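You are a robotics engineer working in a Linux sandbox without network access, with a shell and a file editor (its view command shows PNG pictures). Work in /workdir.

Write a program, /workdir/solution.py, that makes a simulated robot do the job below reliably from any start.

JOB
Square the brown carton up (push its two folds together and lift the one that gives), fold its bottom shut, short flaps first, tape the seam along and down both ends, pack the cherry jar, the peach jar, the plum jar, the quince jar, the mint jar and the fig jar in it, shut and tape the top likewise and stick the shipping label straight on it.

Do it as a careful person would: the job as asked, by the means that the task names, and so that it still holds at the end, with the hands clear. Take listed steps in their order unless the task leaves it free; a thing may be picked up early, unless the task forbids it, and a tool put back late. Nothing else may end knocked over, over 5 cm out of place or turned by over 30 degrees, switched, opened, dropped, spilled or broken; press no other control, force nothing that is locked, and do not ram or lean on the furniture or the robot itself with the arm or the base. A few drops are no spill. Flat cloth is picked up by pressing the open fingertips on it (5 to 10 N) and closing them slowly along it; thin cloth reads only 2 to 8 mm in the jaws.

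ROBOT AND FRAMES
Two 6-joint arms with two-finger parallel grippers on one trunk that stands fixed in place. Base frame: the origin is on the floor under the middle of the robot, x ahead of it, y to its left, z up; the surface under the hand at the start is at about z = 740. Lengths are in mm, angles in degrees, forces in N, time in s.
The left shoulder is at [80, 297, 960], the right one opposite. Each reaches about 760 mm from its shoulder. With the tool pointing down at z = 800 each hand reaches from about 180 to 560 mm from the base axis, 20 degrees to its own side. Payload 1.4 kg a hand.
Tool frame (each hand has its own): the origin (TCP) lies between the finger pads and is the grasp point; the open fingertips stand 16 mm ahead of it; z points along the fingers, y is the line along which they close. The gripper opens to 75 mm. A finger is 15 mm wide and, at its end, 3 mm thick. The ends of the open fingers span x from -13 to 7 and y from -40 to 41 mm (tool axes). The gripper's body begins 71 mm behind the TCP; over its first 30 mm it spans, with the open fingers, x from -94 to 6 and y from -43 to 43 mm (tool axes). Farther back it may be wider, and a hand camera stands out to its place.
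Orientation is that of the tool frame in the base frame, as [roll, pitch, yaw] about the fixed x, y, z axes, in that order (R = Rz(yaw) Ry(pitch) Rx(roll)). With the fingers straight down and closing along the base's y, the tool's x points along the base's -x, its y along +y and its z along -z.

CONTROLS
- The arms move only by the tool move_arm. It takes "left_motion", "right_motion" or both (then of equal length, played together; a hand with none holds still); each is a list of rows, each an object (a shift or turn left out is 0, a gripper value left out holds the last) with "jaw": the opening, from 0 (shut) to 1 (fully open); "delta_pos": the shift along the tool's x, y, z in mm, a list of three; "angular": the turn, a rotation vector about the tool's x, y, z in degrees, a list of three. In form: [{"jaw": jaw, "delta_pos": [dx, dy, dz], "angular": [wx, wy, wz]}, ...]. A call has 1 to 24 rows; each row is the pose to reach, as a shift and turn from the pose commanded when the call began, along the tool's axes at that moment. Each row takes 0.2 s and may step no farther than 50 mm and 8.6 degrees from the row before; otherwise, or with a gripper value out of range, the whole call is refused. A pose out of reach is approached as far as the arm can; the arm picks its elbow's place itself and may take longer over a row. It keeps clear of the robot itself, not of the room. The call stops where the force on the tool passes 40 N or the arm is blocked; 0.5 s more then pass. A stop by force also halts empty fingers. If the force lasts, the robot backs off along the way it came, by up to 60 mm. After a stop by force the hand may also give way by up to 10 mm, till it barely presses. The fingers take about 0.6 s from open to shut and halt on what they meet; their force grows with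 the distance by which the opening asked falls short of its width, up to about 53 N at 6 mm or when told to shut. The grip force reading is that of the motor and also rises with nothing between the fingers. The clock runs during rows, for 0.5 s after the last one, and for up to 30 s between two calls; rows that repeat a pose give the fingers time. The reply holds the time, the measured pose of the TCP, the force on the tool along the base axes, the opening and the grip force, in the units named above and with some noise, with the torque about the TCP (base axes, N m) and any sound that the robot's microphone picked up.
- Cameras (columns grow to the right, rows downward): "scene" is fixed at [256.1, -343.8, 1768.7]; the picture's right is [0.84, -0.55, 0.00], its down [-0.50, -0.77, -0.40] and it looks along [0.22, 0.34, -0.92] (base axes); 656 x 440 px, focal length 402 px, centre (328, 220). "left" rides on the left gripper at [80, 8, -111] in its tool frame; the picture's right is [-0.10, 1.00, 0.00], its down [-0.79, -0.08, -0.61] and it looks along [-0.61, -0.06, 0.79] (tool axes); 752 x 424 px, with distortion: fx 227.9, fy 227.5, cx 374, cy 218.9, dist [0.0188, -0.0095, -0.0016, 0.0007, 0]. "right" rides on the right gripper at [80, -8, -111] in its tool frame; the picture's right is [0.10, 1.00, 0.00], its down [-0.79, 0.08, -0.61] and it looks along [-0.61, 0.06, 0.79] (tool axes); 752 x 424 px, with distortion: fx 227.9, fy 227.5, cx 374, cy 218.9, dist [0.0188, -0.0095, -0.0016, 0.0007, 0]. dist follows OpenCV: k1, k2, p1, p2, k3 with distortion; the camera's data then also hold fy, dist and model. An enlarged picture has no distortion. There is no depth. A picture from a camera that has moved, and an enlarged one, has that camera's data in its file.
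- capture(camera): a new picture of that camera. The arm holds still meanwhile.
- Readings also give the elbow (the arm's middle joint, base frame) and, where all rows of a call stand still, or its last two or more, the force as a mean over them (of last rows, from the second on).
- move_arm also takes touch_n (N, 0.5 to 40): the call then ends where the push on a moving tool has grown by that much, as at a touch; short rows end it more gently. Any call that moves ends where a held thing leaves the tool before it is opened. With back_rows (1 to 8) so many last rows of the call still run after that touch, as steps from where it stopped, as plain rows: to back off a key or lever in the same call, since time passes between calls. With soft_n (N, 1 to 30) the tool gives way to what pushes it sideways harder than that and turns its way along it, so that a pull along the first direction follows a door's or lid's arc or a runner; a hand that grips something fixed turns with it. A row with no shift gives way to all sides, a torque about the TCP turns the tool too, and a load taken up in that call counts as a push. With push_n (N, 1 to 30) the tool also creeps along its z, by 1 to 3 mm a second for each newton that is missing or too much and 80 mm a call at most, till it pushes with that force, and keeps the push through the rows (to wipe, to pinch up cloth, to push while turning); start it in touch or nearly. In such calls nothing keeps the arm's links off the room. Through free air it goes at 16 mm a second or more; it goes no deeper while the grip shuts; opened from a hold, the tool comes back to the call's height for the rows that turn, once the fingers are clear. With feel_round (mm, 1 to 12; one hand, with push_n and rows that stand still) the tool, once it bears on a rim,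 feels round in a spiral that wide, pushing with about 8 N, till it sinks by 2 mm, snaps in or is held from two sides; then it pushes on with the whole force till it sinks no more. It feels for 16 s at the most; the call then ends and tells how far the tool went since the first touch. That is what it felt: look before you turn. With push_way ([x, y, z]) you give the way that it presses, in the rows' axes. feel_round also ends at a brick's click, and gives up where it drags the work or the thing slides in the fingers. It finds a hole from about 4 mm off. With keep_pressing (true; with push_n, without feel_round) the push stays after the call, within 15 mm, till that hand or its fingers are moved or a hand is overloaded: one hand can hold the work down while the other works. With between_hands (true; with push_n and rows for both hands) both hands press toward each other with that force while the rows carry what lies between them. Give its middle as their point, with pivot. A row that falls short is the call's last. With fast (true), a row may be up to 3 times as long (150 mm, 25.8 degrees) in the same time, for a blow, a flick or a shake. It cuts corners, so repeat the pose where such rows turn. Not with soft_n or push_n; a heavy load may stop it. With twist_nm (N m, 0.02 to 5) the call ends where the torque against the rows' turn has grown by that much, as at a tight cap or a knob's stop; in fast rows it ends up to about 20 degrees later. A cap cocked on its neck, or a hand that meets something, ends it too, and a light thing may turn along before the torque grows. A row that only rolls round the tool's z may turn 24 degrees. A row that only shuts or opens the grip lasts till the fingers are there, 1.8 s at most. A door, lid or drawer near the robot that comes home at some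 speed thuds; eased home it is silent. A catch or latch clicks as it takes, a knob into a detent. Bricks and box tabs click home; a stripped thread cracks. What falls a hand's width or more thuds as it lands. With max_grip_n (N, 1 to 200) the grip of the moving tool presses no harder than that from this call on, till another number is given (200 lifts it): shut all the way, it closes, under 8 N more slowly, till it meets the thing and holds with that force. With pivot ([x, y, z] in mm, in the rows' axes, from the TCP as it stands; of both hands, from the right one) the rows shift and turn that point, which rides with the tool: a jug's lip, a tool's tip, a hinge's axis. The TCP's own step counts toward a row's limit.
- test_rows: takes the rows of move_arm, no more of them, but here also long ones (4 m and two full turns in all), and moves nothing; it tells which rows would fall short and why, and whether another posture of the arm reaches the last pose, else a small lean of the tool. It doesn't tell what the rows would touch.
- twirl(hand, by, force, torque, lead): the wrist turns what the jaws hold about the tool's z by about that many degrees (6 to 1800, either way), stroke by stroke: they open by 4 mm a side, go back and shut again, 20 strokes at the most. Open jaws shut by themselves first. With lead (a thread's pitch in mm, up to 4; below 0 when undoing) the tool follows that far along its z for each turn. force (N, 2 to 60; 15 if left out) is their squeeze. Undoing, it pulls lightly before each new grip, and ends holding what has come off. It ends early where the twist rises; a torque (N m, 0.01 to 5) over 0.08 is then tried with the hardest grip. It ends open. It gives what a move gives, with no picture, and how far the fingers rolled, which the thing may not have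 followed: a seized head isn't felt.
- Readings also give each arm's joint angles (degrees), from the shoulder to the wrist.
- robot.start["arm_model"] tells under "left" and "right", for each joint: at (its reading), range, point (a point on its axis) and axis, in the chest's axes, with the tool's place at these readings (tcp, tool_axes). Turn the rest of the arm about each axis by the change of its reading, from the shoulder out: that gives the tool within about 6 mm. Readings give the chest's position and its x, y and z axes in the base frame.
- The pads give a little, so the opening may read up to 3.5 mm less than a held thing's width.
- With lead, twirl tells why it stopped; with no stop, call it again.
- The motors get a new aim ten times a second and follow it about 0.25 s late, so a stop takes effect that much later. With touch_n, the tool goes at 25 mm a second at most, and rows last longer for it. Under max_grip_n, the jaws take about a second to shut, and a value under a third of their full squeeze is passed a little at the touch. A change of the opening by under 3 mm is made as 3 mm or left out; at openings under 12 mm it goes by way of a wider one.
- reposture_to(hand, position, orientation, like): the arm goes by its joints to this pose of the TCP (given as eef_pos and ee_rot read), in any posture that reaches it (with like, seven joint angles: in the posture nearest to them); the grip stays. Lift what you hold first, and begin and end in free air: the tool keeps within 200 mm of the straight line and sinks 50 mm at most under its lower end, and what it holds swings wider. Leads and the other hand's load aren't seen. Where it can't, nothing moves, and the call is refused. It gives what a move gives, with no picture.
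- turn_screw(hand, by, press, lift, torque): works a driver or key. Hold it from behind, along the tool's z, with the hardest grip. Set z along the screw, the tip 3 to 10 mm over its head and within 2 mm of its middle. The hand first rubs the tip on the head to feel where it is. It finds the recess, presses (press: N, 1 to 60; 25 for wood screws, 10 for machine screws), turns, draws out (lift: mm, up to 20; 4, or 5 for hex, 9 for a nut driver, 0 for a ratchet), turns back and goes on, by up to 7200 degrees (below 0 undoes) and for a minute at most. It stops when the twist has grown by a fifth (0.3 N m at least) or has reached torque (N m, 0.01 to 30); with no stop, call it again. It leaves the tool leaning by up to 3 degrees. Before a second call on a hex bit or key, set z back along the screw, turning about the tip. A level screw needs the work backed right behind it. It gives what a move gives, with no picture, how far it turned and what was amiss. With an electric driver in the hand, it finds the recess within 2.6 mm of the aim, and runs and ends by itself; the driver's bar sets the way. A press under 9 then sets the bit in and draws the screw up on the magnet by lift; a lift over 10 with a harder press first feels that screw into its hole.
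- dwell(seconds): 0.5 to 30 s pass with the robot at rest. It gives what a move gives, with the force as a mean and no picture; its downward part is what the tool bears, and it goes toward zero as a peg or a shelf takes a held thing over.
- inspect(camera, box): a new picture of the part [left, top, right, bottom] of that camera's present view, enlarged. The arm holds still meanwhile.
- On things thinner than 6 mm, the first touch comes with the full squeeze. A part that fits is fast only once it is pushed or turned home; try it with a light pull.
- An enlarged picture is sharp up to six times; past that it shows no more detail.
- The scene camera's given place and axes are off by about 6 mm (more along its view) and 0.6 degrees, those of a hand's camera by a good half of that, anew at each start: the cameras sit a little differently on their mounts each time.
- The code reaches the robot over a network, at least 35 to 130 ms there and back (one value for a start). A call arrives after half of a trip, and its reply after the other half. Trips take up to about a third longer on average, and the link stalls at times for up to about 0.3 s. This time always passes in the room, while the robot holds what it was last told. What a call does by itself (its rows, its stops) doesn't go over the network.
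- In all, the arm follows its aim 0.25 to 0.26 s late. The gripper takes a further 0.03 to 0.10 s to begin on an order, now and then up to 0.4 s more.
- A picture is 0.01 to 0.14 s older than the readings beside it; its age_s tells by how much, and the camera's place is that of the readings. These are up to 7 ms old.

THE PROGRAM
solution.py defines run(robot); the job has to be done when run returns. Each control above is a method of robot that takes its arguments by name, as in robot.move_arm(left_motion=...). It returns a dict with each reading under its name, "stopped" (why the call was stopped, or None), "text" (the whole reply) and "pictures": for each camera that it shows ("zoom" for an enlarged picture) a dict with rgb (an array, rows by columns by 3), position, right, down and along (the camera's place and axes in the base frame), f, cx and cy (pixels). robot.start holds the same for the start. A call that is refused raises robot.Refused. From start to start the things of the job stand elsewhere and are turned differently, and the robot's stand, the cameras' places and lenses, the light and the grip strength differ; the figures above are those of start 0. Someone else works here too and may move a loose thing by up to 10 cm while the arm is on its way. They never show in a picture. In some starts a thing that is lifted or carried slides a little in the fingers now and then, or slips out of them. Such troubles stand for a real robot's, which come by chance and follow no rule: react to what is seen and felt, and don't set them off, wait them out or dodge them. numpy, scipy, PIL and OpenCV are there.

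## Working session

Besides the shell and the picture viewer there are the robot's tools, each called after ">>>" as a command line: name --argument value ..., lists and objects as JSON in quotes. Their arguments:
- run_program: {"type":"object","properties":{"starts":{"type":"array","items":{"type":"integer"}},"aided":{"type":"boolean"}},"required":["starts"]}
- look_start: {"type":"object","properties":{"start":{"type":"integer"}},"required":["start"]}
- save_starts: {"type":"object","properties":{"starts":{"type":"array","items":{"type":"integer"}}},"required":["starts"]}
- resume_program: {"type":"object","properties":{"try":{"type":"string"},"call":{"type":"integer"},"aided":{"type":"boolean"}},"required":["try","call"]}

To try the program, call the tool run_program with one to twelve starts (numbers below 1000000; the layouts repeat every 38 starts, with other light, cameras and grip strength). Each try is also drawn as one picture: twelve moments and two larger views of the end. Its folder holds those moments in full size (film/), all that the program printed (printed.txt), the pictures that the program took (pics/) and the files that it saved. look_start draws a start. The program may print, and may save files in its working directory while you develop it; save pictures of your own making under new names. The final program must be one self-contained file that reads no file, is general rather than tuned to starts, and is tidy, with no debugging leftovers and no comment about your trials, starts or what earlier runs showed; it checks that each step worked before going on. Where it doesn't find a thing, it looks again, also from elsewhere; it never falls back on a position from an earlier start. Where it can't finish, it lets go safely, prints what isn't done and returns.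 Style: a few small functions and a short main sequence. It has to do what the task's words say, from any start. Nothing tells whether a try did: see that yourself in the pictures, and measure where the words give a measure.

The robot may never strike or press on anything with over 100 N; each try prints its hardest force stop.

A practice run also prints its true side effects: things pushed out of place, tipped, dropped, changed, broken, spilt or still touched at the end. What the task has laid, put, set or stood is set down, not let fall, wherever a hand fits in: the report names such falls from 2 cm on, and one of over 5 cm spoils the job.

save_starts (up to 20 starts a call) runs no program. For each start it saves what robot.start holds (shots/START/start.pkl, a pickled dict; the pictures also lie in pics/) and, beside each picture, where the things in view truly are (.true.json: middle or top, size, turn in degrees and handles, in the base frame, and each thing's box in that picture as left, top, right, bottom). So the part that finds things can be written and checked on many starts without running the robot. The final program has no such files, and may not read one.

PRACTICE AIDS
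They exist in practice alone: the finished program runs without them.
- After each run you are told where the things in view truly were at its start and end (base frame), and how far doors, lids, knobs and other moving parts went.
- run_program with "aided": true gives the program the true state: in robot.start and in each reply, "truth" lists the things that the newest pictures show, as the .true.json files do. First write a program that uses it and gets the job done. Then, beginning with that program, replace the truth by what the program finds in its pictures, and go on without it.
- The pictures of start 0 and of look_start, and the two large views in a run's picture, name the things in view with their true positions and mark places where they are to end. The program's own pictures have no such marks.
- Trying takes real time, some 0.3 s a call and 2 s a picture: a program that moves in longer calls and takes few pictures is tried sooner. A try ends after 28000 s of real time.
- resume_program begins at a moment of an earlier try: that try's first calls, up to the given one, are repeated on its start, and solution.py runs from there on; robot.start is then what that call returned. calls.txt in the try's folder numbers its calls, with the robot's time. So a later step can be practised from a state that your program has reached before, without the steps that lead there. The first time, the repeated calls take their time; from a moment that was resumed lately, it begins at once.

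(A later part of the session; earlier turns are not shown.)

>>> run_program --starts '[95,96,97,98,99,100,101,102,103,104,105,106]'

```text
start 95: the program ran to its end; ended at 1402 s after 690 calls; force stops 0; side effects: none; picture: runs/131_start95/film.png
truly, at the start (base frame, mm): brown carton middle [326.0, 8.0, 742.0], turned -56.0 degrees; cherry jar middle [320.0, 257.0, 770.0], turned -24.0 degrees; brown carton inside top [294.0, -15.0, 818.0], turned -56.0 degrees; peach jar middle [448.0, 304.0, 770.0], turned 121.0 degrees; plum jar middle [228.0, 360.0, 770.0], turned 112.0 degrees; quince jar middle [373.0, 386.0, 770.0], turned -76.0 degrees; mint jar middle [442.0, 208.0, 770.0], turned -79.0 degrees; fig jar middle [562.0, 304.0, 770.0], turned -13.0 degrees; shipping label middle [357.0, -545.0, 815.0], turned -66.0 degrees; brown carton left bottom flap middle [240.0, -8.0, 748.0], turned to 0.0 degrees (shut 90.0, open 0.0); brown carton front bottom flap middle [257.0, -39.0, 742.0], turned to 0.0 degrees (shut 90.0, open 0.0); brown carton left wall middle [307.0, 37.0, 748.0], turned to 2.0 degrees (shut 90.0, open 0.0); brown carton left top flap middle [373.0, 81.0, 748.0], turned to 0.0 degrees (shut 90.0, open 0.0); brown carton back bottom flap middle [340.0, -164.0, 751.0], turned to 0.0 degrees (shut 90.0, open 0.0); brown carton front top flap middle [396.0, 54.0, 742.0], turned to 0.0 degrees (shut 90.0, open 0.0); brown carton back wall middle [410.0, -117.0, 751.0], turned to 178.0 degrees (shut 90.0, open 0.0)
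truly, at the end (base frame, mm): brown carton middle [526.0, -33.0, 787.0], turned -45.0 degrees; shipping label middle [446.0, -116.0, 835.0], turned 45.0 degrees; brown carton back top flap middle [448.0, -119.0, 833.0], turned to 90.2 degrees (shut 90.0, open 0.0); brown carton back wall middle [421.0, -146.0, 787.0], turned to 92.6 degrees (shut 90.0, open 0.0); brown carton left top flap middle [423.0, -36.0, 829.0], turned to 89.9 degrees (shut 90.0, open 0.0); brown carton right top flap middle [524.0, -143.0, 829.0], turned to 89.9 degrees (shut 90.0, open 0.0); brown carton front top flap middle [498.0, -60.0, 833.0], turned to 90.2 degrees (shut 90.0, open 0.0); brown carton left wall middle [394.0, -10.0, 787.0], turned to 87.4 degrees (shut 90.0, open 0.0); red tape gun middle [457.0, -360.0, 769.0], turned -2.0 degrees; brown carton right wall middle [552.0, -169.0, 787.0], turned to 87.4 degrees (shut 90.0, open 0.0); label feeder middle [382.0, -535.0, 777.0], turned -66.0 degrees
truly, parts that move: brown carton left bottom flap turns from 90 (shut) to 0 (open) degrees: 0 at the start, 0 to 149.5 on the way, 89.7 at the end; brown carton front bottom flap turns from 90 (shut) to 0 (open) degrees: 0 at the start, 0 to 90.4 on the way, 90 at the end; brown carton left wall turns from 90 (shut) to 0 (open) degrees: 2 at the start, 2 to 135 on the way, 87.4 at the end; brown carton left top flap turns from 90 (shut) to 0 (open) degrees: 0 at the start, -0.8 to 105 on the way, 89.9 at the end; brown carton back bottom flap turns from 90 (shut) to 0 (open) degrees: 0 at the start, -40.3 to 90.4 on the way, 90 at the end; brown carton front top flap turns from 90 (shut) to 0 (open) degrees: 0 at the start, -1.3 to 90.3 on the way, 90.2 at the end; brown carton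 back wall turns from 90 (shut) to 0 (open) degrees: 178 at the start, 45 to 178 on the way, 92.6 at the end; brown carton back top flap turns from 90 (shut) to 0 (open) degrees: 0 at the start, -5.2 to 90.3 on the way, 90.2 at the end

start 96: the program ran to its end; ended at 1674 s after 782 calls; force stops 0; side effects: none; picture: runs/131_start96/film.png
truly, at the start (base frame, mm): brown carton middle [332.0, 91.0, 742.0], turned -91.0 degrees; cherry jar middle [275.0, 354.0, 770.0], turned -71.0 degrees; brown carton inside top [292.0, 92.0, 818.0], turned -91.0 degrees; peach jar middle [254.0, 262.0, 770.0], turned 62.0 degrees; plum jar middle [521.0, 45.0, 770.0], turned -31.0 degrees; quince jar middle [483.0, 268.0, 770.0], turned -106.0 degrees; mint jar middle [578.0, 239.0, 770.0], turned -171.0 degrees; fig jar middle [507.0, 446.0, 770.0], turned 176.0 degrees; shipping label middle [386.0, -473.0, 815.0], turned -109.0 degrees; brown carton back bottom flap middle [244.0, -57.0, 751.0], turned to 0.0 degrees (shut 90.0, open 0.0); brown carton back wall middle [328.0, -59.0, 751.0], turned to 178.0 degrees (shut 90.0, open 0.0); brown carton back top flap middle [412.0, -61.0, 751.0], turned to 0.0 degrees (shut 90.0, open 0.0); brown carton front bottom flap middle [248.0, 93.0, 742.0], turned to 0.0 degrees (shut 90.0, open 0.0); brown carton left bottom flap middle [253.0, 128.0, 748.0], turned to 0.0 degrees (shut 90.0, open 0.0); brown carton left wall middle [332.0, 126.0, 748.0], turned to 2.0 degrees (shut 90.0, open 0.0); brown carton front top flap middle [415.0, 89.0, 742.0], turned to 0.0 degrees (shut 90.0, open 0.0)
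truly, at the end (base frame, mm): brown carton middle [494.0, -13.0, 787.0], turned -51.0 degrees; shipping label middle [412.0, -85.0, 835.0], turned 40.0 degrees; brown carton back top flap middle [408.0, -90.0, 833.0], turned to 90.1 degrees (shut 90.0, open 0.0); brown carton back wall middle [378.0, -114.0, 787.0], turned to 92.2 degrees (shut 90.0, open 0.0); red tape gun middle [371.0, -248.0, 769.0], turned 3.0 degrees; brown carton right top flap middle [481.0, -121.0, 829.0], turned to 89.8 degrees (shut 90.0, open 0.0); brown carton left top flap middle [390.0, -5.0, 829.0], turned to 89.8 degrees (shut 90.0, open 0.0); brown carton front top flap middle [464.0, -37.0, 833.0], turned to 90.2 degrees (shut 90.0, open 0.0); brown carton left wall middle [365.0, 23.0, 787.0], turned to 87.8 degrees (shut 90.0, open 0.0); brown carton right wall middle [506.0, -150.0, 787.0], turned to 87.8 degrees (shut 90.0, open 0.0); label feeder middle [411.0, -482.0, 777.0], turned -109.0 degrees
truly, parts that move: brown carton back bottom flap turns from 90 (shut) to 0 (open) degrees: 0 at the start, -42.4 to 90.4 on the way, 90 at the end; brown carton back wall turns from 90 (shut) to 0 (open) degrees: 178 at the start, 45 to 178 on the way, 92.2 at the end; brown carton back top flap turns from 90 (shut) to 0 (open) degrees: 0 at the start, -7.2 to 90.3 on the way, 90.1 at the end; brown carton front bottom flap turns from 90 (shut) to 0 (open) degrees: 0 at the start, -2.6 to 90.4 on the way, 90 at the end; brown carton left bottom flap turns from 90 (shut) to 0 (open) degrees: 0 at the start, 0 to 150.5 on the way, 89.7 at the end; brown carton left wall turns from 90 (shut) to 0 (open) degrees: 2 at the start, 2 to 135 on the way, 87.8 at the end; brown carton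 front top flap turns from 90 (shut) to 0 (open) degrees: 0 at the start, -3.3 to 90.3 on the way, 90.2 at the end; brown carton left top flap turns from 90 (shut) to 0 (open) degrees: 0 at the start, -0.7 to 105.9 on the way, 89.8 at the end
fold_bottom_shorts: a pose was not reached

start 97: the program ran to its end; ended at 1482 s after 712 calls; force stops 0; side effects: none; picture: runs/131_start97/film.png
truly, at the start (base frame, mm): brown carton middle [420.0, 220.0, 742.0], turned -98.0 degrees; cherry jar middle [266.0, 375.0, 770.0], turned 13.0 degrees; brown carton inside top [381.0, 226.0, 818.0], turned -98.0 degrees; peach jar middle [514.0, 511.0, 770.0], turned 166.0 degrees; plum jar middle [301.0, 479.0, 770.0], turned 18.0 degrees; quince jar middle [427.0, 396.0, 770.0], turned 124.0 degrees; mint jar middle [558.0, 352.0, 770.0], turned 136.0 degrees; fig jar middle [626.0, 451.0, 770.0], turned 75.0 degrees; shipping label middle [537.0, -365.0, 815.0], turned -116.0 degrees; brown carton back bottom flap middle [315.0, 84.0, 751.0], turned to 0.0 degrees (shut 90.0, open 0.0); brown carton left bottom flap middle [346.0, 266.0, 748.0], turned to 0.0 degrees (shut 90.0, open 0.0); brown carton back wall middle [398.0, 72.0, 751.0], turned to 178.0 degrees (shut 90.0, open 0.0); brown carton left wall middle [425.0, 255.0, 748.0], turned to 2.0 degrees (shut 90.0, open 0.0); brown carton front bottom flap middle [337.0, 232.0, 742.0], turned to 0.0 degrees (shut 90.0, open 0.0); brown carton back top flap middle [481.0, 60.0, 751.0], turned to 0.0 degrees (shut 90.0, open 0.0); brown carton left top flap middle [504.0, 243.0, 748.0], turned to 0.0 degrees (shut 90.0, open 0.0)
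truly, at the end (base frame, mm): brown carton middle [424.0, 104.0, 787.0], turned 24.0 degrees; shipping label middle [482.0, 3.0, 835.0], turned -67.0 degrees; red tape gun middle [386.0, -185.0, 769.0], turned 3.0 degrees; brown carton front top flap middle [439.0, 69.0, 833.0], turned to 90.2 degrees (shut 90.0, open 0.0); brown carton left top flap middle [390.0, 7.0, 829.0], turned to 89.9 degrees (shut 90.0, open 0.0); brown carton left wall middle [356.0, -10.0, 787.0], turned to 87.4 degrees (shut 90.0, open 0.0); brown carton back top flap middle [477.0, 1.0, 833.0], turned to 90.0 degrees (shut 90.0, open 0.0); brown carton right top flap middle [526.0, 64.0, 829.0], turned to 89.9 degrees (shut 90.0, open 0.0); brown carton back wall middle [492.0, -33.0, 787.0], turned to 92.6 degrees (shut 90.0, open 0.0); brown carton right wall middle [560.0, 81.0, 787.0], turned to 87.4 degrees (shut 90.0, open 0.0); label feeder middle [560.0, -376.0, 777.0], turned -116.0 degrees
truly, parts that move: brown carton back bottom flap turns from 90 (shut) to 0 (open) degrees: 0 at the start, -42.1 to 90.3 on the way, 90 at the end; brown carton left bottom flap turns from 90 (shut) to 0 (open) degrees: 0 at the start, 0 to 148.8 on the way, 89.7 at the end; brown carton back wall turns from 90 (shut) to 0 (open) degrees: 178 at the start, 45 to 178 on the way, 92.6 at the end; brown carton left wall turns from 90 (shut) to 0 (open) degrees: 2 at the start, 2 to 135 on the way, 87.4 at the end; brown carton front bottom flap turns from 90 (shut) to 0 (open) degrees: 0 at the start, 0 to 90.4 on the way, 90 at the end; brown carton back top flap turns from 90 (shut) to 0 (open) degrees: 0 at the start, -8.3 to 90.3 on the way, 90 at the end; brown carton left top flap turns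 from 90 (shut) to 0 (open) degrees: 0 at the start, -0.6 to 105.6 on the way, 89.9 at the end; brown carton front top flap turns from 90 (shut) to 0 (open) degrees: 0 at the start, -2.2 to 90.3 on the way, 90.2 at the end
clear_jars: the jar is not in the fingers

start 98: the program ran to its end; ended at 1359 s after 721 calls; force stops 0; side effects: none; picture: runs/131_start98/film.png
truly, at the start (base frame, mm): brown carton middle [340.0, 10.0, 742.0], turned -90.0 degrees; cherry jar middle [418.0, 389.0, 770.0], turned -39.0 degrees; brown carton inside top [300.0, 10.0, 818.0], turned -90.0 degrees; peach jar middle [244.0, 246.0, 770.0], turned -80.0 degrees; plum jar middle [536.0, 202.0, 770.0], turned -174.0 degrees; quince jar middle [280.0, 325.0, 770.0], turned -24.0 degrees; mint jar middle [446.0, 301.0, 770.0], turned 9.0 degrees; fig jar middle [514.0, -36.0, 770.0], turned -65.0 degrees; shipping label middle [425.0, -490.0, 815.0], turned -90.0 degrees; brown carton back bottom flap middle [256.0, -140.0, 751.0], turned to 0.0 degrees (shut 90.0, open 0.0); brown carton front bottom flap middle [256.0, 10.0, 742.0], turned to 0.0 degrees (shut 90.0, open 0.0); brown carton back wall middle [340.0, -140.0, 751.0], turned to 178.0 degrees (shut 90.0, open 0.0); brown carton left bottom flap middle [260.0, 45.0, 748.0], turned to 0.0 degrees (shut 90.0, open 0.0); brown carton left wall middle [340.0, 45.0, 748.0], turned to 2.0 degrees (shut 90.0, open 0.0); brown carton back top flap middle [424.0, -140.0, 751.0], turned to 0.0 degrees (shut 90.0, open 0.0); brown carton front top flap middle [424.0, 10.0, 742.0], turned to 0.0 degrees (shut 90.0, open 0.0)
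truly, at the end (base frame, mm): brown carton middle [430.0, 145.0, 787.0], turned -26.0 degrees; cherry jar middle [473.0, 79.0, 778.0], turned -155.0 degrees; brown carton inside top [396.0, 76.0, 748.0], turned -26.0 degrees; peach jar middle [351.0, 144.0, 778.0], turned -37.0 degrees; plum jar middle [409.0, 106.0, 774.0], turned 3.0 degrees; quince jar middle [221.0, 368.0, 770.0], turned -26.0 degrees; mint jar middle [322.0, 73.0, 778.0], turned 163.0 degrees; fig jar middle [446.0, 14.0, 778.0], turned -29.0 degrees; shipping label middle [425.0, -490.0, 815.0], turned -90.0 degrees; brown carton left top flap middle [297.0, 125.0, 867.0], turned to 0.1 degrees (shut 90.0, open 0.0); brown carton front top flap middle [430.0, 145.0, 871.0], turned to -0.1 degrees (shut 90.0, open 0.0); brown carton left wall middle [297.0, 125.0, 787.0], turned to 88.7 degrees (shut 90.0, open 0.0); brown carton back top flap middle [365.0, 6.0, 871.0], turned to -0.6 degrees (shut 90.0, open 0.0); red tape gun middle [359.0, -349.0, 769.0], turned 7.0 degrees; brown carton left bottom flap middle [332.0, 109.0, 746.0], turned to 89.8 degrees (shut 90.0, open 0.0); brown carton right top flap middle [498.0, 26.0, 867.0], turned to -0.1 degrees (shut 90.0, open 0.0)
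truly, parts that move: brown carton back bottom flap turns from 90 (shut) to 0 (open) degrees: 0 at the start, -41 to 90.4 on the way, 89.9 at the end; brown carton front bottom flap turns from 90 (shut) to 0 (open) degrees: 0 at the start, 0 to 90.4 on the way, 90.1 at the end; brown carton back wall turns from 90 (shut) to 0 (open) degrees: 178 at the start, 45 to 178 on the way, 91.3 at the end; brown carton left bottom flap turns from 90 (shut) to 0 (open) degrees: 0 at the start, 0 to 149.5 on the way, 89.8 at the end; brown carton left wall turns from 90 (shut) to 0 (open) degrees: 2 at the start, 2 to 135 on the way, 88.7 at the end; brown carton back top flap turns from 90 (shut) to 0 (open) degrees: 0 at the start, -3.4 to 2.6 on the way, -0.6 at the end; brown carton front top flap turns from 90 (shut) to 0 (open) degrees: 0 at the start, -2.9 to 3.8 on the way, -0.1 at the end; brown carton left top flap turns from 90 (shut) to 0 (open) degrees: 0 at the start, -1 to 0.5 on the way, 0.1 at the end
clear_jars: the jar is not in the fingers
pack_jars: the jar is not in the fingers
pack_jars: a pose was not reached
pack_jars: the jar is not in the fingers
pack_jars: the jar is not in the fingers
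pack_jars: the jar is not in the fingers
pack_jars: a pose was not reached
pack_jars: the jar is not in the fingers
pack_jars: the jar is not in the fingers
pack_jars: the jar is not in the fingers
pack_jars: the jar is not in the fingers
not done: pack_jars, fold_top_shorts, fold_top_longs, tape_seam, stick_label, return_gun

start 99: the program ran to its end; ended at 1475 s after 727 calls; force stops 0; side effects: none; picture: runs/131_start99/film.png
truly, at the start (base frame, mm): brown carton middle [404.0, 51.0, 742.0], turned -94.0 degrees; cherry jar middle [385.0, 231.0, 770.0], turned 70.0 degrees; brown carton inside top [365.0, 54.0, 818.0], turned -94.0 degrees; peach jar middle [357.0, 469.0, 770.0], turned 55.0 degrees; plum jar middle [478.0, 271.0, 770.0], turned -161.0 degrees; quince jar middle [273.0, 348.0, 770.0], turned -104.0 degrees; mint jar middle [563.0, 226.0, 770.0], turned 0.0 degrees; fig jar middle [513.0, 376.0, 770.0], turned -172.0 degrees; shipping label middle [515.0, -457.0, 815.0], turned -124.0 degrees; brown carton back bottom flap middle [311.0, -93.0, 751.0], turned to 0.0 degrees (shut 90.0, open 0.0); brown carton front bottom flap middle [321.0, 57.0, 742.0], turned to 0.0 degrees (shut 90.0, open 0.0); brown carton back wall middle [394.0, -98.0, 751.0], turned to 178.0 degrees (shut 90.0, open 0.0); brown carton left bottom flap middle [327.0, 92.0, 748.0], turned to 0.0 degrees (shut 90.0, open 0.0); brown carton left wall middle [407.0, 86.0, 748.0], turned to 2.0 degrees (shut 90.0, open 0.0); brown carton back top flap middle [478.0, -104.0, 751.0], turned to 0.0 degrees (shut 90.0, open 0.0); brown carton front top flap middle [488.0, 45.0, 742.0], turned to 0.0 degrees (shut 90.0, open 0.0)
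truly, at the end (base frame, mm): brown carton middle [518.0, 46.0, 787.0], turned -38.0 degrees; shipping label middle [455.0, -54.0, 835.0], turned -130.0 degrees; brown carton left top flap middle [416.0, 29.0, 829.0], turned to 89.9 degrees (shut 90.0, open 0.0); brown carton back top flap middle [452.0, -49.0, 833.0], turned to 90.1 degrees (shut 90.0, open 0.0); red tape gun middle [413.0, -287.0, 769.0], turned 6.0 degrees; brown carton left wall middle [384.0, 51.0, 787.0], turned to 87.8 degrees (shut 90.0, open 0.0); brown carton back wall middle [428.0, -79.0, 787.0], turned to 92.2 degrees (shut 90.0, open 0.0); brown carton front top flap middle [495.0, 16.0, 833.0], turned to 90.2 degrees (shut 90.0, open 0.0); brown carton right top flap middle [531.0, -63.0, 829.0], turned to 89.9 degrees (shut 90.0, open 0.0); brown carton right wall middle [562.0, -85.0, 787.0], turned to 87.8 degrees (shut 90.0, open 0.0)
truly, parts that move: brown carton back bottom flap turns from 90 (shut) to 0 (open) degrees: 0 at the start, -42.8 to 90.4 on the way, 90 at the end; brown carton front bottom flap turns from 90 (shut) to 0 (open) degrees: 0 at the start, 0 to 90.4 on the way, 90 at the end; brown carton back wall turns from 90 (shut) to 0 (open) degrees: 178 at the start, 45 to 178 on the way, 92.2 at the end; brown carton left bottom flap turns from 90 (shut) to 0 (open) degrees: 0 at the start, 0 to 149.3 on the way, 89.7 at the end; brown carton left wall turns from 90 (shut) to 0 (open) degrees: 2 at the start, 2 to 135 on the way, 87.8 at the end; brown carton back top flap turns from 90 (shut) to 0 (open) degrees: 0 at the start, -3.6 to 90.3 on the way, 90.1 at the end; brown carton front top flap turns from 90 (shut) to 0 (open) degrees: 0 at the start,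 -3.3 to 90.3 on the way, 90.2 at the end; brown carton right bottom flap turns from 90 (shut) to 0 (open) degrees: -0 at the start, -0 to 150.5 on the way, 89.7 at the end
pack_jars: stopped in row 6 (left hand): the held thing left the tool; the commanded pose is now the measured one

start 100: the program ran to its end; ended at 1445 s after 702 calls; force stops 0; side effects: none; picture: runs/131_start100/film.png
truly, at the start (base frame, mm): cherry jar middle [374.0, 329.0, 770.0], turned 135.0 degrees; brown carton inside top [417.0, 91.0, 818.0], turned -93.0 degrees; peach jar middle [374.0, 416.0, 770.0], turned 17.0 degrees; plum jar middle [569.0, 507.0, 770.0], turned -153.0 degrees; quince jar middle [715.0, 386.0, 770.0], turned -15.0 degrees; mint jar middle [599.0, 279.0, 770.0], turned -38.0 degrees; fig jar middle [478.0, 290.0, 770.0], turned -74.0 degrees; shipping label middle [458.0, -439.0, 815.0], turned -72.0 degrees; brown carton back bottom flap middle [366.0, -57.0, 751.0], turned to 0.0 degrees (shut 90.0, open 0.0); brown carton front bottom flap middle [373.0, 93.0, 742.0], turned to 0.0 degrees (shut 90.0, open 0.0); brown carton left bottom flap middle [378.0, 128.0, 748.0], turned to 0.0 degrees (shut 90.0, open 0.0); brown carton back wall middle [450.0, -60.0, 751.0], turned to 178.0 degrees (shut 90.0, open 0.0); brown carton left wall middle [458.0, 125.0, 748.0], turned to 2.0 degrees (shut 90.0, open 0.0); brown carton back top flap middle [534.0, -64.0, 751.0], turned to 0.0 degrees (shut 90.0, open 0.0); brown carton front top flap middle [541.0, 86.0, 742.0], turned to 0.0 degrees (shut 90.0, open 0.0); brown carton left top flap middle [538.0, 121.0, 748.0], turned to 0.0 degrees (shut 90.0, open 0.0)
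truly, at the end (base frame, mm): brown carton middle [517.0, 46.0, 787.0], turned -40.0 degrees; shipping label middle [442.0, -48.0, 835.0], turned 51.0 degrees; brown carton left top flap middle [415.0, 33.0, 829.0], turned to 89.9 degrees (shut 90.0, open 0.0); brown carton back top flap middle [449.0, -47.0, 833.0], turned to 90.2 degrees (shut 90.0, open 0.0); brown carton left wall middle [385.0, 56.0, 787.0], turned to 87.5 degrees (shut 90.0, open 0.0); brown carton back wall middle [424.0, -77.0, 787.0], turned to 92.5 degrees (shut 90.0, open 0.0); brown carton right top flap middle [527.0, -64.0, 829.0], turned to 89.9 degrees (shut 90.0, open 0.0); brown carton front top flap middle [493.0, 16.0, 833.0], turned to 90.2 degrees (shut 90.0, open 0.0); label feeder middle [483.0, -431.0, 777.0], turned -72.0 degrees; brown carton right wall middle [557.0, -87.0, 787.0], turned to 87.5 degrees (shut 90.0, open 0.0); red tape gun middle [565.0, -243.0, 769.0], turned 3.0 degrees
truly, parts that move: brown carton back bottom flap turns from 90 (shut) to 0 (open) degrees: 0 at the start, -41.7 to 90.4 on the way, 90 at the end; brown carton front bottom flap turns from 90 (shut) to 0 (open) degrees: 0 at the start, 0 to 90.4 on the way, 90 at the end; brown carton left bottom flap turns from 90 (shut) to 0 (open) degrees: 0 at the start, 0 to 152 on the way, 89.7 at the end; brown carton back wall turns from 90 (shut) to 0 (open) degrees: 178 at the start, 45 to 178 on the way, 92.5 at the end; brown carton left wall turns from 90 (shut) to 0 (open) degrees: 2 at the start, 2 to 135 on the way, 87.5 at the end; brown carton back top flap turns from 90 (shut) to 0 (open) degrees: 0 at the start, -4.2 to 90.3 on the way, 90.2 at the end; brown carton front top flap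 turns from 90 (shut) to 0 (open) degrees: 0 at the start, -4.2 to 90.3 on the way, 90.2 at the end; brown carton left top flap turns from 90 (shut) to 0 (open) degrees: 0 at the start, -0.9 to 106.3 on the way, 89.9 at the end

start 101: the program ran to its end; ended at 1511 s after 717 calls; force stops 0; side effects: none; picture: runs/131_start101/film.png
truly, at the start (base frame, mm): brown carton middle [450.0, 25.0, 742.0], turned -91.0 degrees; cherry jar middle [388.0, 403.0, 770.0], turned 76.0 degrees; brown carton inside top [411.0, 26.0, 818.0], turned -91.0 degrees; peach jar middle [706.0, 317.0, 770.0], turned -146.0 degrees; plum jar middle [603.0, 286.0, 770.0], turned -134.0 degrees; quince jar middle [481.0, 329.0, 770.0], turned 60.0 degrees; mint jar middle [501.0, 202.0, 770.0], turned 89.0 degrees; fig jar middle [418.0, 209.0, 770.0], turned 74.0 degrees; shipping label middle [494.0, -496.0, 815.0], turned -86.0 degrees; brown carton front bottom flap middle [366.0, 27.0, 742.0], turned to 0.0 degrees (shut 90.0, open 0.0); brown carton left bottom flap middle [371.0, 62.0, 748.0], turned to 0.0 degrees (shut 90.0, open 0.0); brown carton back bottom flap middle [363.0, -122.0, 751.0], turned to 0.0 degrees (shut 90.0, open 0.0); brown carton left wall middle [451.0, 61.0, 748.0], turned to 2.0 degrees (shut 90.0, open 0.0); brown carton back wall middle [447.0, -124.0, 751.0], turned to 178.0 degrees (shut 90.0, open 0.0); brown carton left top flap middle [531.0, 59.0, 748.0], turned to 0.0 degrees (shut 90.0, open 0.0); brown carton front top flap middle [534.0, 24.0, 742.0], turned to 0.0 degrees (shut 90.0, open 0.0)
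truly, at the end (base frame, mm): brown carton middle [526.0, 49.0, 787.0], turned -39.0 degrees; shipping label middle [453.0, -38.0, 835.0], turned 51.0 degrees; brown carton left top flap middle [423.0, 35.0, 829.0], turned to 89.9 degrees (shut 90.0, open 0.0); brown carton back top flap middle [457.0, -43.0, 833.0], turned to 90.2 degrees (shut 90.0, open 0.0); brown carton left wall middle [393.0, 59.0, 787.0], turned to 88.3 degrees (shut 90.0, open 0.0); brown carton back wall middle [433.0, -73.0, 787.0], turned to 91.7 degrees (shut 90.0, open 0.0); brown carton front top flap middle [502.0, 19.0, 833.0], turned to 90.2 degrees (shut 90.0, open 0.0); brown carton right top flap middle [536.0, -59.0, 829.0], turned to 89.9 degrees (shut 90.0, open 0.0); red tape gun middle [510.0, -339.0, 769.0], turned 10.0 degrees; brown carton right wall middle [566.0, -82.0, 787.0], turned to 88.3 degrees (shut 90.0, open 0.0)
truly, parts that move: brown carton front bottom flap turns from 90 (shut) to 0 (open) degrees: 0 at the start, 0 to 90.4 on the way, 90 at the end; brown carton left bottom flap turns from 90 (shut) to 0 (open) degrees: 0 at the start, 0 to 147.6 on the way, 89.7 at the end; brown carton back bottom flap turns from 90 (shut) to 0 (open) degrees: 0 at the start, -43.2 to 90.4 on the way, 90 at the end; brown carton left wall turns from 90 (shut) to 0 (open) degrees: 2 at the start, 2 to 135 on the way, 88.3 at the end; brown carton back wall turns from 90 (shut) to 0 (open) degrees: 178 at the start, 45 to 178 on the way, 91.7 at the end; brown carton left top flap turns from 90 (shut) to 0 (open) degrees: 0 at the start, -0.6 to 105 on the way, 89.9 at the end; brown carton front top flap turns from 90 (shut) to 0 (open) degrees: 0 at the start, -6.3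 to 90.3 on the way, 90.2 at the end; brown carton back top flap turns from 90 (shut) to 0 (open) degrees: 0 at the start, -3.8 to 90.3 on the way, 90.2 at the end
clear_jars: the jar is not in the fingers

start 102: the program ran to its end; ended at 1260 s after 665 calls; force stops 0; side effects: none; picture: runs/131_start102/film.png
truly, at the start (base frame, mm): brown carton middle [404.0, 137.0, 742.0], turned -6.0 degrees; cherry jar middle [219.0, 383.0, 770.0], turned -173.0 degrees; brown carton inside top [400.0, 97.0, 818.0], turned -6.0 degrees; peach jar middle [452.0, 282.0, 770.0], turned -17.0 degrees; plum jar middle [504.0, 387.0, 770.0], turned 65.0 degrees; quince jar middle [395.0, 496.0, 770.0], turned 178.0 degrees; mint jar middle [281.0, 467.0, 770.0], turned -178.0 degrees; fig jar middle [552.0, 299.0, 770.0], turned 111.0 degrees; shipping label middle [389.0, -399.0, 815.0], turned -102.0 degrees; brown carton left bottom flap middle [361.0, 61.0, 748.0], turned to 0.0 degrees (shut 90.0, open 0.0); brown carton front bottom flap middle [396.0, 53.0, 742.0], turned to 0.0 degrees (shut 90.0, open 0.0); brown carton left wall middle [369.0, 140.0, 748.0], turned to 2.0 degrees (shut 90.0, open 0.0); brown carton left top flap middle [377.0, 220.0, 748.0], turned to 0.0 degrees (shut 90.0, open 0.0); brown carton front top flap middle [413.0, 220.0, 742.0], turned to 0.0 degrees (shut 90.0, open 0.0); brown carton back bottom flap middle [545.0, 39.0, 751.0], turned to 0.0 degrees (shut 90.0, open 0.0); brown carton back wall middle [553.0, 122.0, 751.0], turned to 178.0 degrees (shut 90.0, open 0.0)
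truly, at the end (base frame, mm): brown carton middle [414.0, 148.0, 787.0], turned -26.0 degrees; cherry jar middle [219.0, 383.0, 770.0], turned -173.0 degrees; brown carton inside top [381.0, 79.0, 748.0], turned -26.0 degrees; peach jar middle [465.0, 84.0, 778.0], turned 148.0 degrees; plum jar middle [435.0, 17.0, 778.0], turned 163.0 degrees; quince jar middle [401.0, 110.0, 774.0], turned 91.0 degrees; mint jar middle [339.0, 142.0, 778.0], turned 30.0 degrees; fig jar middle [310.0, 70.0, 778.0], turned -124.0 degrees; shipping label middle [389.0, -399.0, 815.0], turned -102.0 degrees; brown carton left top flap middle [283.0, 127.0, 867.0], turned to 0.0 degrees (shut 90.0, open 0.0); brown carton front top flap middle [415.0, 148.0, 871.0], turned to -0.5 degrees (shut 90.0, open 0.0); brown carton left wall middle [283.0, 127.0, 787.0], turned to 87.4 degrees (shut 90.0, open 0.0); brown carton back top flap middle [353.0, 8.0, 871.0], turned to 0.8 degrees (shut 90.0, open 0.0); brown carton left bottom flap middle [318.0, 111.0, 746.0], turned to 89.9 degrees (shut 90.0, open 0.0); brown carton right top flap middle [484.0, 29.0, 867.0], turned to 0.4 degrees (shut 90.0, open 0.0); brown carton back wall middle [353.0, 7.0, 788.0], turned to 92.6 degrees (shut 90.0, open 0.0)
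truly, parts that move: brown carton left bottom flap turns from 90 (shut) to 0 (open) degrees: 0 at the start, 0 to 151.8 on the way, 89.9 at the end; brown carton front bottom flap turns from 90 (shut) to 0 (open) degrees: 0 at the start, -0.4 to 90.4 on the way, 90.2 at the end; brown carton left wall turns from 90 (shut) to 0 (open) degrees: 2 at the start, 2 to 135 on the way, 87.4 at the end; brown carton left top flap turns from 90 (shut) to 0 (open) degrees: 0 at the start, -1.4 to 0 on the way, 0 at the end; brown carton front top flap turns from 90 (shut) to 0 (open) degrees: 0 at the start, -1.4 to 4.3 on the way, -0.5 at the end; brown carton back bottom flap turns from 90 (shut) to 0 (open) degrees: 0 at the start, -41.6 to 90.4 on the way, 89.9 at the end; brown carton back wall turns from 90 (shut) to 0 (open) degrees: 178 at the start, 45 to 178 on the way, 92.6 at the end; brown carton right bottom flap turns from 90 (shut) to 0 (open) degrees: -0 at the start, -0.4 to 154.3 on the way, 89.9 at the end
pack_jars: the jar is not in the fingers
pack_jars: the jar is not in the fingers
pack_jars: the jar is not in the fingers
pack_jars: the jar is not in the fingers
pack_jars: the jar is not in the fingers
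pack_jars: the jar is not in the fingers
pack_jars: the jar is not in the fingers
pack_jars: the jar is not in the fingers
pack_jars: the jar is not in the fingers
pack_jars: the jar is not in the fingers
not done: pack_jars, fold_top_shorts, fold_top_longs, tape_seam, stick_label, return_gun

start 103: the program ran to its end; ended at 1473 s after 704 calls; force stops 0; side effects: none; picture: runs/131_start103/film.png
truly, at the start (base frame, mm): brown carton middle [400.0, 116.0, 742.0], turned -91.0 degrees; cherry jar middle [332.0, 304.0, 770.0], turned -110.0 degrees; brown carton inside top [360.0, 117.0, 818.0], turned -91.0 degrees; peach jar middle [380.0, 460.0, 770.0], turned 105.0 degrees; plum jar middle [518.0, 354.0, 770.0], turned 82.0 degrees; quince jar middle [566.0, 278.0, 770.0], turned -1.0 degrees; mint jar middle [414.0, 352.0, 770.0], turned -6.0 degrees; fig jar middle [578.0, 508.0, 770.0], turned 123.0 degrees; shipping label middle [568.0, -431.0, 815.0], turned -91.0 degrees; brown carton back bottom flap middle [313.0, -32.0, 751.0], turned to 0.0 degrees (shut 90.0, open 0.0); brown carton front bottom flap middle [316.0, 118.0, 742.0], turned to 0.0 degrees (shut 90.0, open 0.0); brown carton back wall middle [397.0, -34.0, 751.0], turned to 178.0 degrees (shut 90.0, open 0.0); brown carton left bottom flap middle [321.0, 153.0, 748.0], turned to 0.0 degrees (shut 90.0, open 0.0); brown carton left wall middle [400.0, 151.0, 748.0], turned to 2.0 degrees (shut 90.0, open 0.0); brown carton back top flap middle [480.0, -36.0, 751.0], turned to 0.0 degrees (shut 90.0, open 0.0); brown carton front top flap middle [484.0, 114.0, 742.0], turned to 0.0 degrees (shut 90.0, open 0.0)
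truly, at the end (base frame, mm): brown carton middle [522.0, 52.0, 787.0], turned -37.0 degrees; shipping label middle [454.0, -42.0, 835.0], turned 53.0 degrees; brown carton left top flap middle [420.0, 34.0, 829.0], turned to 89.9 degrees (shut 90.0, open 0.0); brown carton left wall middle [388.0, 56.0, 787.0], turned to 88.1 degrees (shut 90.0, open 0.0); brown carton back top flap middle [457.0, -43.0, 833.0], turned to 90.1 degrees (shut 90.0, open 0.0); brown carton back wall middle [434.0, -74.0, 787.0], turned to 91.9 degrees (shut 90.0, open 0.0); brown carton front top flap middle [499.0, 21.0, 833.0], turned to 90.2 degrees (shut 90.0, open 0.0); brown carton right top flap middle [536.0, -56.0, 829.0], turned to 89.9 degrees (shut 90.0, open 0.0); red tape gun middle [514.0, -227.0, 769.0], turned 13.0 degrees; brown carton right wall middle [567.0, -78.0, 787.0], turned to 88.1 degrees (shut 90.0, open 0.0)
truly, parts that move: brown carton back bottom flap turns from 90 (shut) to 0 (open) degrees: 0 at the start, -44.2 to 90.4 on the way, 90 at the end; brown carton front bottom flap turns from 90 (shut) to 0 (open) degrees: 0 at the start, 0 to 90.4 on the way, 90 at the end; brown carton back wall turns from 90 (shut) to 0 (open) degrees: 178 at the start, 45 to 178 on the way, 91.9 at the end; brown carton left bottom flap turns from 90 (shut) to 0 (open) degrees: 0 at the start, 0 to 151.1 on the way, 89.7 at the end; brown carton left wall turns from 90 (shut) to 0 (open) degrees: 2 at the start, 2 to 135 on the way, 88.1 at the end; brown carton back top flap turns from 90 (shut) to 0 (open) degrees: 0 at the start, -4.9 to 90.3 on the way, 90.1 at the end; brown carton front top flap turns from 90 (shut) to 0 (open) degrees: 0 at the start, -5.4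 to 90.3 on the way, 90.2 at the end; brown carton left top flap turns from 90 (shut) to 0 (open) degrees: 0 at the start, -0.6 to 105.3 on the way, 89.9 at the end

start 104: the program ran to its end; ended at 1416 s after 689 calls; force stops 0; side effects: none; picture: runs/131_start104/film.png
truly, at the start (base frame, mm): cherry jar middle [356.0, 303.0, 770.0], turned 52.0 degrees; brown carton inside top [404.0, 125.0, 818.0], turned -118.0 degrees; peach jar middle [244.0, 355.0, 770.0], turned -13.0 degrees; plum jar middle [563.0, 283.0, 770.0], turned 104.0 degrees; quince jar middle [273.0, 512.0, 770.0], turned -132.0 degrees; mint jar middle [406.0, 484.0, 770.0], turned -65.0 degrees; fig jar middle [489.0, 384.0, 770.0], turned 35.0 degrees; shipping label middle [609.0, -395.0, 815.0], turned -94.0 degrees; brown carton back bottom flap middle [294.0, 14.0, 751.0], turned to 0.0 degrees (shut 90.0, open 0.0); brown carton right bottom flap middle [281.0, -18.0, 744.0], turned to -0.0 degrees (shut 90.0, open 0.0); brown carton back wall middle [368.0, -25.0, 751.0], turned to 178.0 degrees (shut 90.0, open 0.0); brown carton front bottom flap middle [365.0, 146.0, 742.0], turned to 0.0 degrees (shut 90.0, open 0.0); brown carton left bottom flap middle [386.0, 175.0, 748.0], turned to 0.0 degrees (shut 90.0, open 0.0); brown carton back top flap middle [441.0, -65.0, 751.0], turned to 0.0 degrees (shut 90.0, open 0.0); brown carton left wall middle [456.0, 137.0, 748.0], turned to 2.0 degrees (shut 90.0, open 0.0); brown carton front top flap middle [513.0, 66.0, 742.0], turned to 0.0 degrees (shut 90.0, open 0.0)
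truly, at the end (base frame, mm): brown carton middle [515.0, 58.0, 787.0], turned -37.0 degrees; shipping label middle [455.0, -38.0, 835.0], turned -129.0 degrees; red tape gun middle [374.0, -272.0, 769.0], turned 10.0 degrees; brown carton left top flap middle [414.0, 40.0, 829.0], turned to 89.9 degrees (shut 90.0, open 0.0); brown carton left wall middle [382.0, 62.0, 787.0], turned to 87.4 degrees (shut 90.0, open 0.0); brown carton back top flap middle [452.0, -38.0, 833.0], turned to 90.1 degrees (shut 90.0, open 0.0); brown carton back wall middle [429.0, -68.0, 787.0], turned to 92.6 degrees (shut 90.0, open 0.0); brown carton front top flap middle [493.0, 28.0, 833.0], turned to 90.2 degrees (shut 90.0, open 0.0); brown carton right top flap middle [530.0, -50.0, 829.0], turned to 89.9 degrees (shut 90.0, open 0.0); brown carton right wall middle [562.0, -72.0, 787.0], turned to 87.4 degrees (shut 90.0, open 0.0)
truly, parts that move: brown carton back bottom flap turns from 90 (shut) to 0 (open) degrees: 0 at the start, -39.1 to 90.4 on the way, 90 at the end; brown carton right bottom flap turns from 90 (shut) to 0 (open) degrees: -0 at the start, -0 to 148.3 on the way, 89.7 at the end; brown carton back wall turns from 90 (shut) to 0 (open) degrees: 178 at the start, 45 to 178 on the way, 92.6 at the end; brown carton front bottom flap turns from 90 (shut) to 0 (open) degrees: 0 at the start, -0.3 to 90.4 on the way, 90 at the end; brown carton left bottom flap turns from 90 (shut) to 0 (open) degrees: 0 at the start, 0 to 153.3 on the way, 89.7 at the end; brown carton back top flap turns from 90 (shut) to 0 (open) degrees: 0 at the start, -8.2 to 90.3 on the way, 90.1 at the end; brown carton left wall turns from 90 (shut) to 0 (open) degrees: 2 at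 the start, 2 to 135 on the way, 87.4 at the end; brown carton front top flap turns from 90 (shut) to 0 (open) degrees: 0 at the start, -1.7 to 90.3 on the way, 90.2 at the end

start 105: the program ran to its end; ended at 1523 s after 755 calls; force stops 0; side effects: none; picture: runs/131_start105/film.png
truly, at the start (base frame, mm): brown carton middle [440.0, 110.0, 742.0], turned -90.0 degrees; cherry jar middle [270.0, 244.0, 770.0], turned 73.0 degrees; brown carton inside top [400.0, 110.0, 818.0], turned -90.0 degrees; peach jar middle [618.0, 376.0, 770.0], turned -163.0 degrees; plum jar middle [609.0, 80.0, 770.0], turned 8.0 degrees; quince jar middle [516.0, 495.0, 770.0], turned 133.0 degrees; mint jar middle [471.0, 282.0, 770.0], turned -102.0 degrees; fig jar middle [602.0, 466.0, 770.0], turned -133.0 degrees; shipping label middle [525.0, -390.0, 815.0], turned -90.0 degrees; red tape gun middle [449.0, -246.0, 769.0], turned 10.0 degrees; brown carton left bottom flap middle [360.0, 145.0, 748.0], turned to 0.0 degrees (shut 90.0, open 0.0); label feeder middle [551.0, -390.0, 777.0], turned -90.0 degrees; brown carton left wall middle [440.0, 145.0, 748.0], turned to 2.0 degrees (shut 90.0, open 0.0); brown carton front bottom flap middle [356.0, 110.0, 742.0], turned to 0.0 degrees (shut 90.0, open 0.0); brown carton left top flap middle [520.0, 145.0, 748.0], turned to 0.0 degrees (shut 90.0, open 0.0); brown carton right bottom flap middle [360.0, -75.0, 744.0], turned to -0.0 degrees (shut 90.0, open 0.0)
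truly, at the end (base frame, mm): brown carton middle [521.0, 45.0, 787.0], turned -39.0 degrees; shipping label middle [450.0, -40.0, 835.0], turned 50.0 degrees; brown carton left top flap middle [418.0, 31.0, 829.0], turned to 89.9 degrees (shut 90.0, open 0.0); brown carton back top flap middle [452.0, -48.0, 833.0], turned to 90.1 degrees (shut 90.0, open 0.0); brown carton left wall middle [387.0, 54.0, 787.0], turned to 88.3 degrees (shut 90.0, open 0.0); brown carton back wall middle [428.0, -77.0, 787.0], turned to 91.7 degrees (shut 90.0, open 0.0); red tape gun middle [453.0, -247.0, 769.0], turned 8.0 degrees; brown carton right top flap middle [531.0, -64.0, 829.0], turned to 89.9 degrees (shut 90.0, open 0.0); brown carton front top flap middle [497.0, 15.0, 833.0], turned to 90.2 degrees (shut 90.0, open 0.0); brown carton right wall middle [561.0, -87.0, 787.0], turned to 88.3 degrees (shut 90.0, open 0.0); label feeder middle [551.0, -390.0, 777.0], turned -90.0 degrees
truly, parts that move: brown carton left bottom flap turns from 90 (shut) to 0 (open) degrees: 0 at the start, 0 to 149.4 on the way, 89.7 at the end; brown carton left wall turns from 90 (shut) to 0 (open) degrees: 2 at the start, 2 to 135 on the way, 88.3 at the end; brown carton front bottom flap turns from 90 (shut) to 0 (open) degrees: 0 at the start, 0 to 90.4 on the way, 90 at the end; brown carton left top flap turns from 90 (shut) to 0 (open) degrees: 0 at the start, -0.8 to 106.4 on the way, 89.9 at the end; brown carton right bottom flap turns from 90 (shut) to 0 (open) degrees: -0 at the start, -0.1 to 149.7 on the way, 89.7 at the end; brown carton back bottom flap turns from 90 (shut) to 0 (open) degrees: 0 at the start, -42.5 to 90.5 on the way, 90 at the end; brown carton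 right wall turns from 90 (shut) to 0 (open) degrees: 2 at the start, 2 to 89.8 on the way, 88.3 at the end; brown carton back wall turns from 90 (shut) to 0 (open) degrees: 178 at the start, 45 to 178 on the way, 91.7 at the end
pack_jars: stopped in row 5 (left hand): the held thing left the tool; the commanded pose is now the measured one

start 106: the program ran to its end; ended at 1410 s after 696 calls; force stops 0; side effects: none; picture: runs/131_start106/film.png
truly, at the start (base frame, mm): cherry jar middle [300.0, 463.0, 770.0], turned -118.0 degrees; brown carton inside top [451.0, 110.0, 818.0], turned -102.0 degrees; peach jar middle [497.0, 355.0, 770.0], turned 46.0 degrees; plum jar middle [684.0, 399.0, 770.0], turned -91.0 degrees; quince jar middle [631.0, 313.0, 770.0], turned -127.0 degrees; mint jar middle [477.0, 267.0, 770.0], turned -96.0 degrees; fig jar middle [516.0, 443.0, 770.0], turned -106.0 degrees; shipping label middle [559.0, -413.0, 815.0], turned -112.0 degrees; brown carton back bottom flap middle [376.0, -27.0, 751.0], turned to 0.0 degrees (shut 90.0, open 0.0); brown carton right bottom flap middle [372.0, -62.0, 744.0], turned to -0.0 degrees (shut 90.0, open 0.0); brown carton back wall middle [458.0, -45.0, 751.0], turned to 178.0 degrees (shut 90.0, open 0.0); brown carton front bottom flap middle [408.0, 119.0, 742.0], turned to 0.0 degrees (shut 90.0, open 0.0); brown carton left bottom flap middle [419.0, 153.0, 748.0], turned to 0.0 degrees (shut 90.0, open 0.0); brown carton left wall middle [497.0, 136.0, 748.0], turned to 2.0 degrees (shut 90.0, open 0.0); brown carton back top flap middle [540.0, -63.0, 751.0], turned to 0.0 degrees (shut 90.0, open 0.0); red tape gun middle [448.0, -238.0, 769.0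], turned 10.0 degrees
truly, at the end (base frame, mm): brown carton middle [519.0, 50.0, 787.0], turned -39.0 degrees; shipping label middle [454.0, -42.0, 835.0], turned -131.0 degrees; brown carton left top flap middle [416.0, 37.0, 829.0], turned to 89.9 degrees (shut 90.0, open 0.0); brown carton left wall middle [386.0, 60.0, 787.0], turned to 88.4 degrees (shut 90.0, open 0.0); brown carton back top flap middle [450.0, -42.0, 833.0], turned to 90.1 degrees (shut 90.0, open 0.0); brown carton back wall middle [426.0, -71.0, 787.0], turned to 91.6 degrees (shut 90.0, open 0.0); red tape gun middle [450.0, -240.0, 769.0], turned 8.0 degrees; brown carton front top flap middle [495.0, 21.0, 833.0], turned to 90.2 degrees (shut 90.0, open 0.0); brown carton right top flap middle [529.0, -58.0, 829.0], turned to 89.9 degrees (shut 90.0, open 0.0); brown carton right wall middle [559.0, -81.0, 787.0], turned to 88.4 degrees (shut 90.0, open 0.0)
truly, parts that move: brown carton back bottom flap turns from 90 (shut) to 0 (open) degrees: 0 at the start, -43.2 to 90.5 on the way, 90 at the end; brown carton right bottom flap turns from 90 (shut) to 0 (open) degrees: -0 at the start, -0 to 149.9 on the way, 89.7 at the end; brown carton back wall turns from 90 (shut) to 0 (open) degrees: 178 at the start, 45 to 178 on the way, 91.6 at the end; brown carton front bottom flap turns from 90 (shut) to 0 (open) degrees: 0 at the start, 0 to 90.5 on the way, 90 at the end; brown carton left bottom flap turns from 90 (shut) to 0 (open) degrees: 0 at the start, 0 to 152.4 on the way, 89.7 at the end; brown carton left wall turns from 90 (shut) to 0 (open) degrees: 2 at the start, 2 to 135 on the way, 88.4 at the end; brown carton back top flap turns from 90 (shut) to 0 (open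) degrees: 0 at the start, -4.7 to 90.3 on the way, 90.1 at the end; brown carton right wall turns from 90 (shut) to 0 (open) degrees: 2 at the start, 2 to 90.2 on the way, 88.4 at the end
```

```bash
cd /workdir/runs; for d in 131_start*; do echo "## $d"; cat $d/printed.txt; done
```

```text
## 131_start100
## 131_start101
clear_jars: the jar is not in the fingers
## 131_start102
pack_jars: the jar is not in the fingers
pack_jars: the jar is not in the fingers
pack_jars: the jar is not in the fingers
pack_jars: the jar is not in the fingers
pack_jars: the jar is not in the fingers
pack_jars: the jar is not in the fingers
pack_jars: the jar is not in the fingers
pack_jars: the jar is not in the fingers
pack_jars: the jar is not in the fingers
pack_jars: the jar is not in the fingers
not done: pack_jars, fold_top_shorts, fold_top_longs, tape_seam, stick_label, return_gun
## 131_start103
## 131_start104
## 131_start105
pack_jars: stopped in row 5 (left hand): the held thing left the tool; the commanded pose is now the measured one
## 131_start106
## 131_start95
## 131_start96
fold_bottom_shorts: a pose was not reached
## 131_start97
clear_jars: the jar is not in the fingers
## 131_start98
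clear_jars: the jar is not in the fingers
pack_jars: the jar is not in the fingers
pack_jars: a pose was not reached
pack_jars: the jar is not in the fingers
pack_jars: the jar is not in the fingers
pack_jars: the jar is not in the fingers
pack_jars: a pose was not reached
pack_jars: the jar is not in the fingers
pack_jars: the jar is not in the fingers
pack_jars: the jar is not in the fingers
pack_jars: the jar is not in the fingers
not done: pack_jars, fold_top_shorts, fold_top_longs, tape_seam, stick_label, return_gun
## 131_start99
pack_jars: stopped in row 6 (left hand): the held thing left the tool; the commanded pose is now the measured one
```

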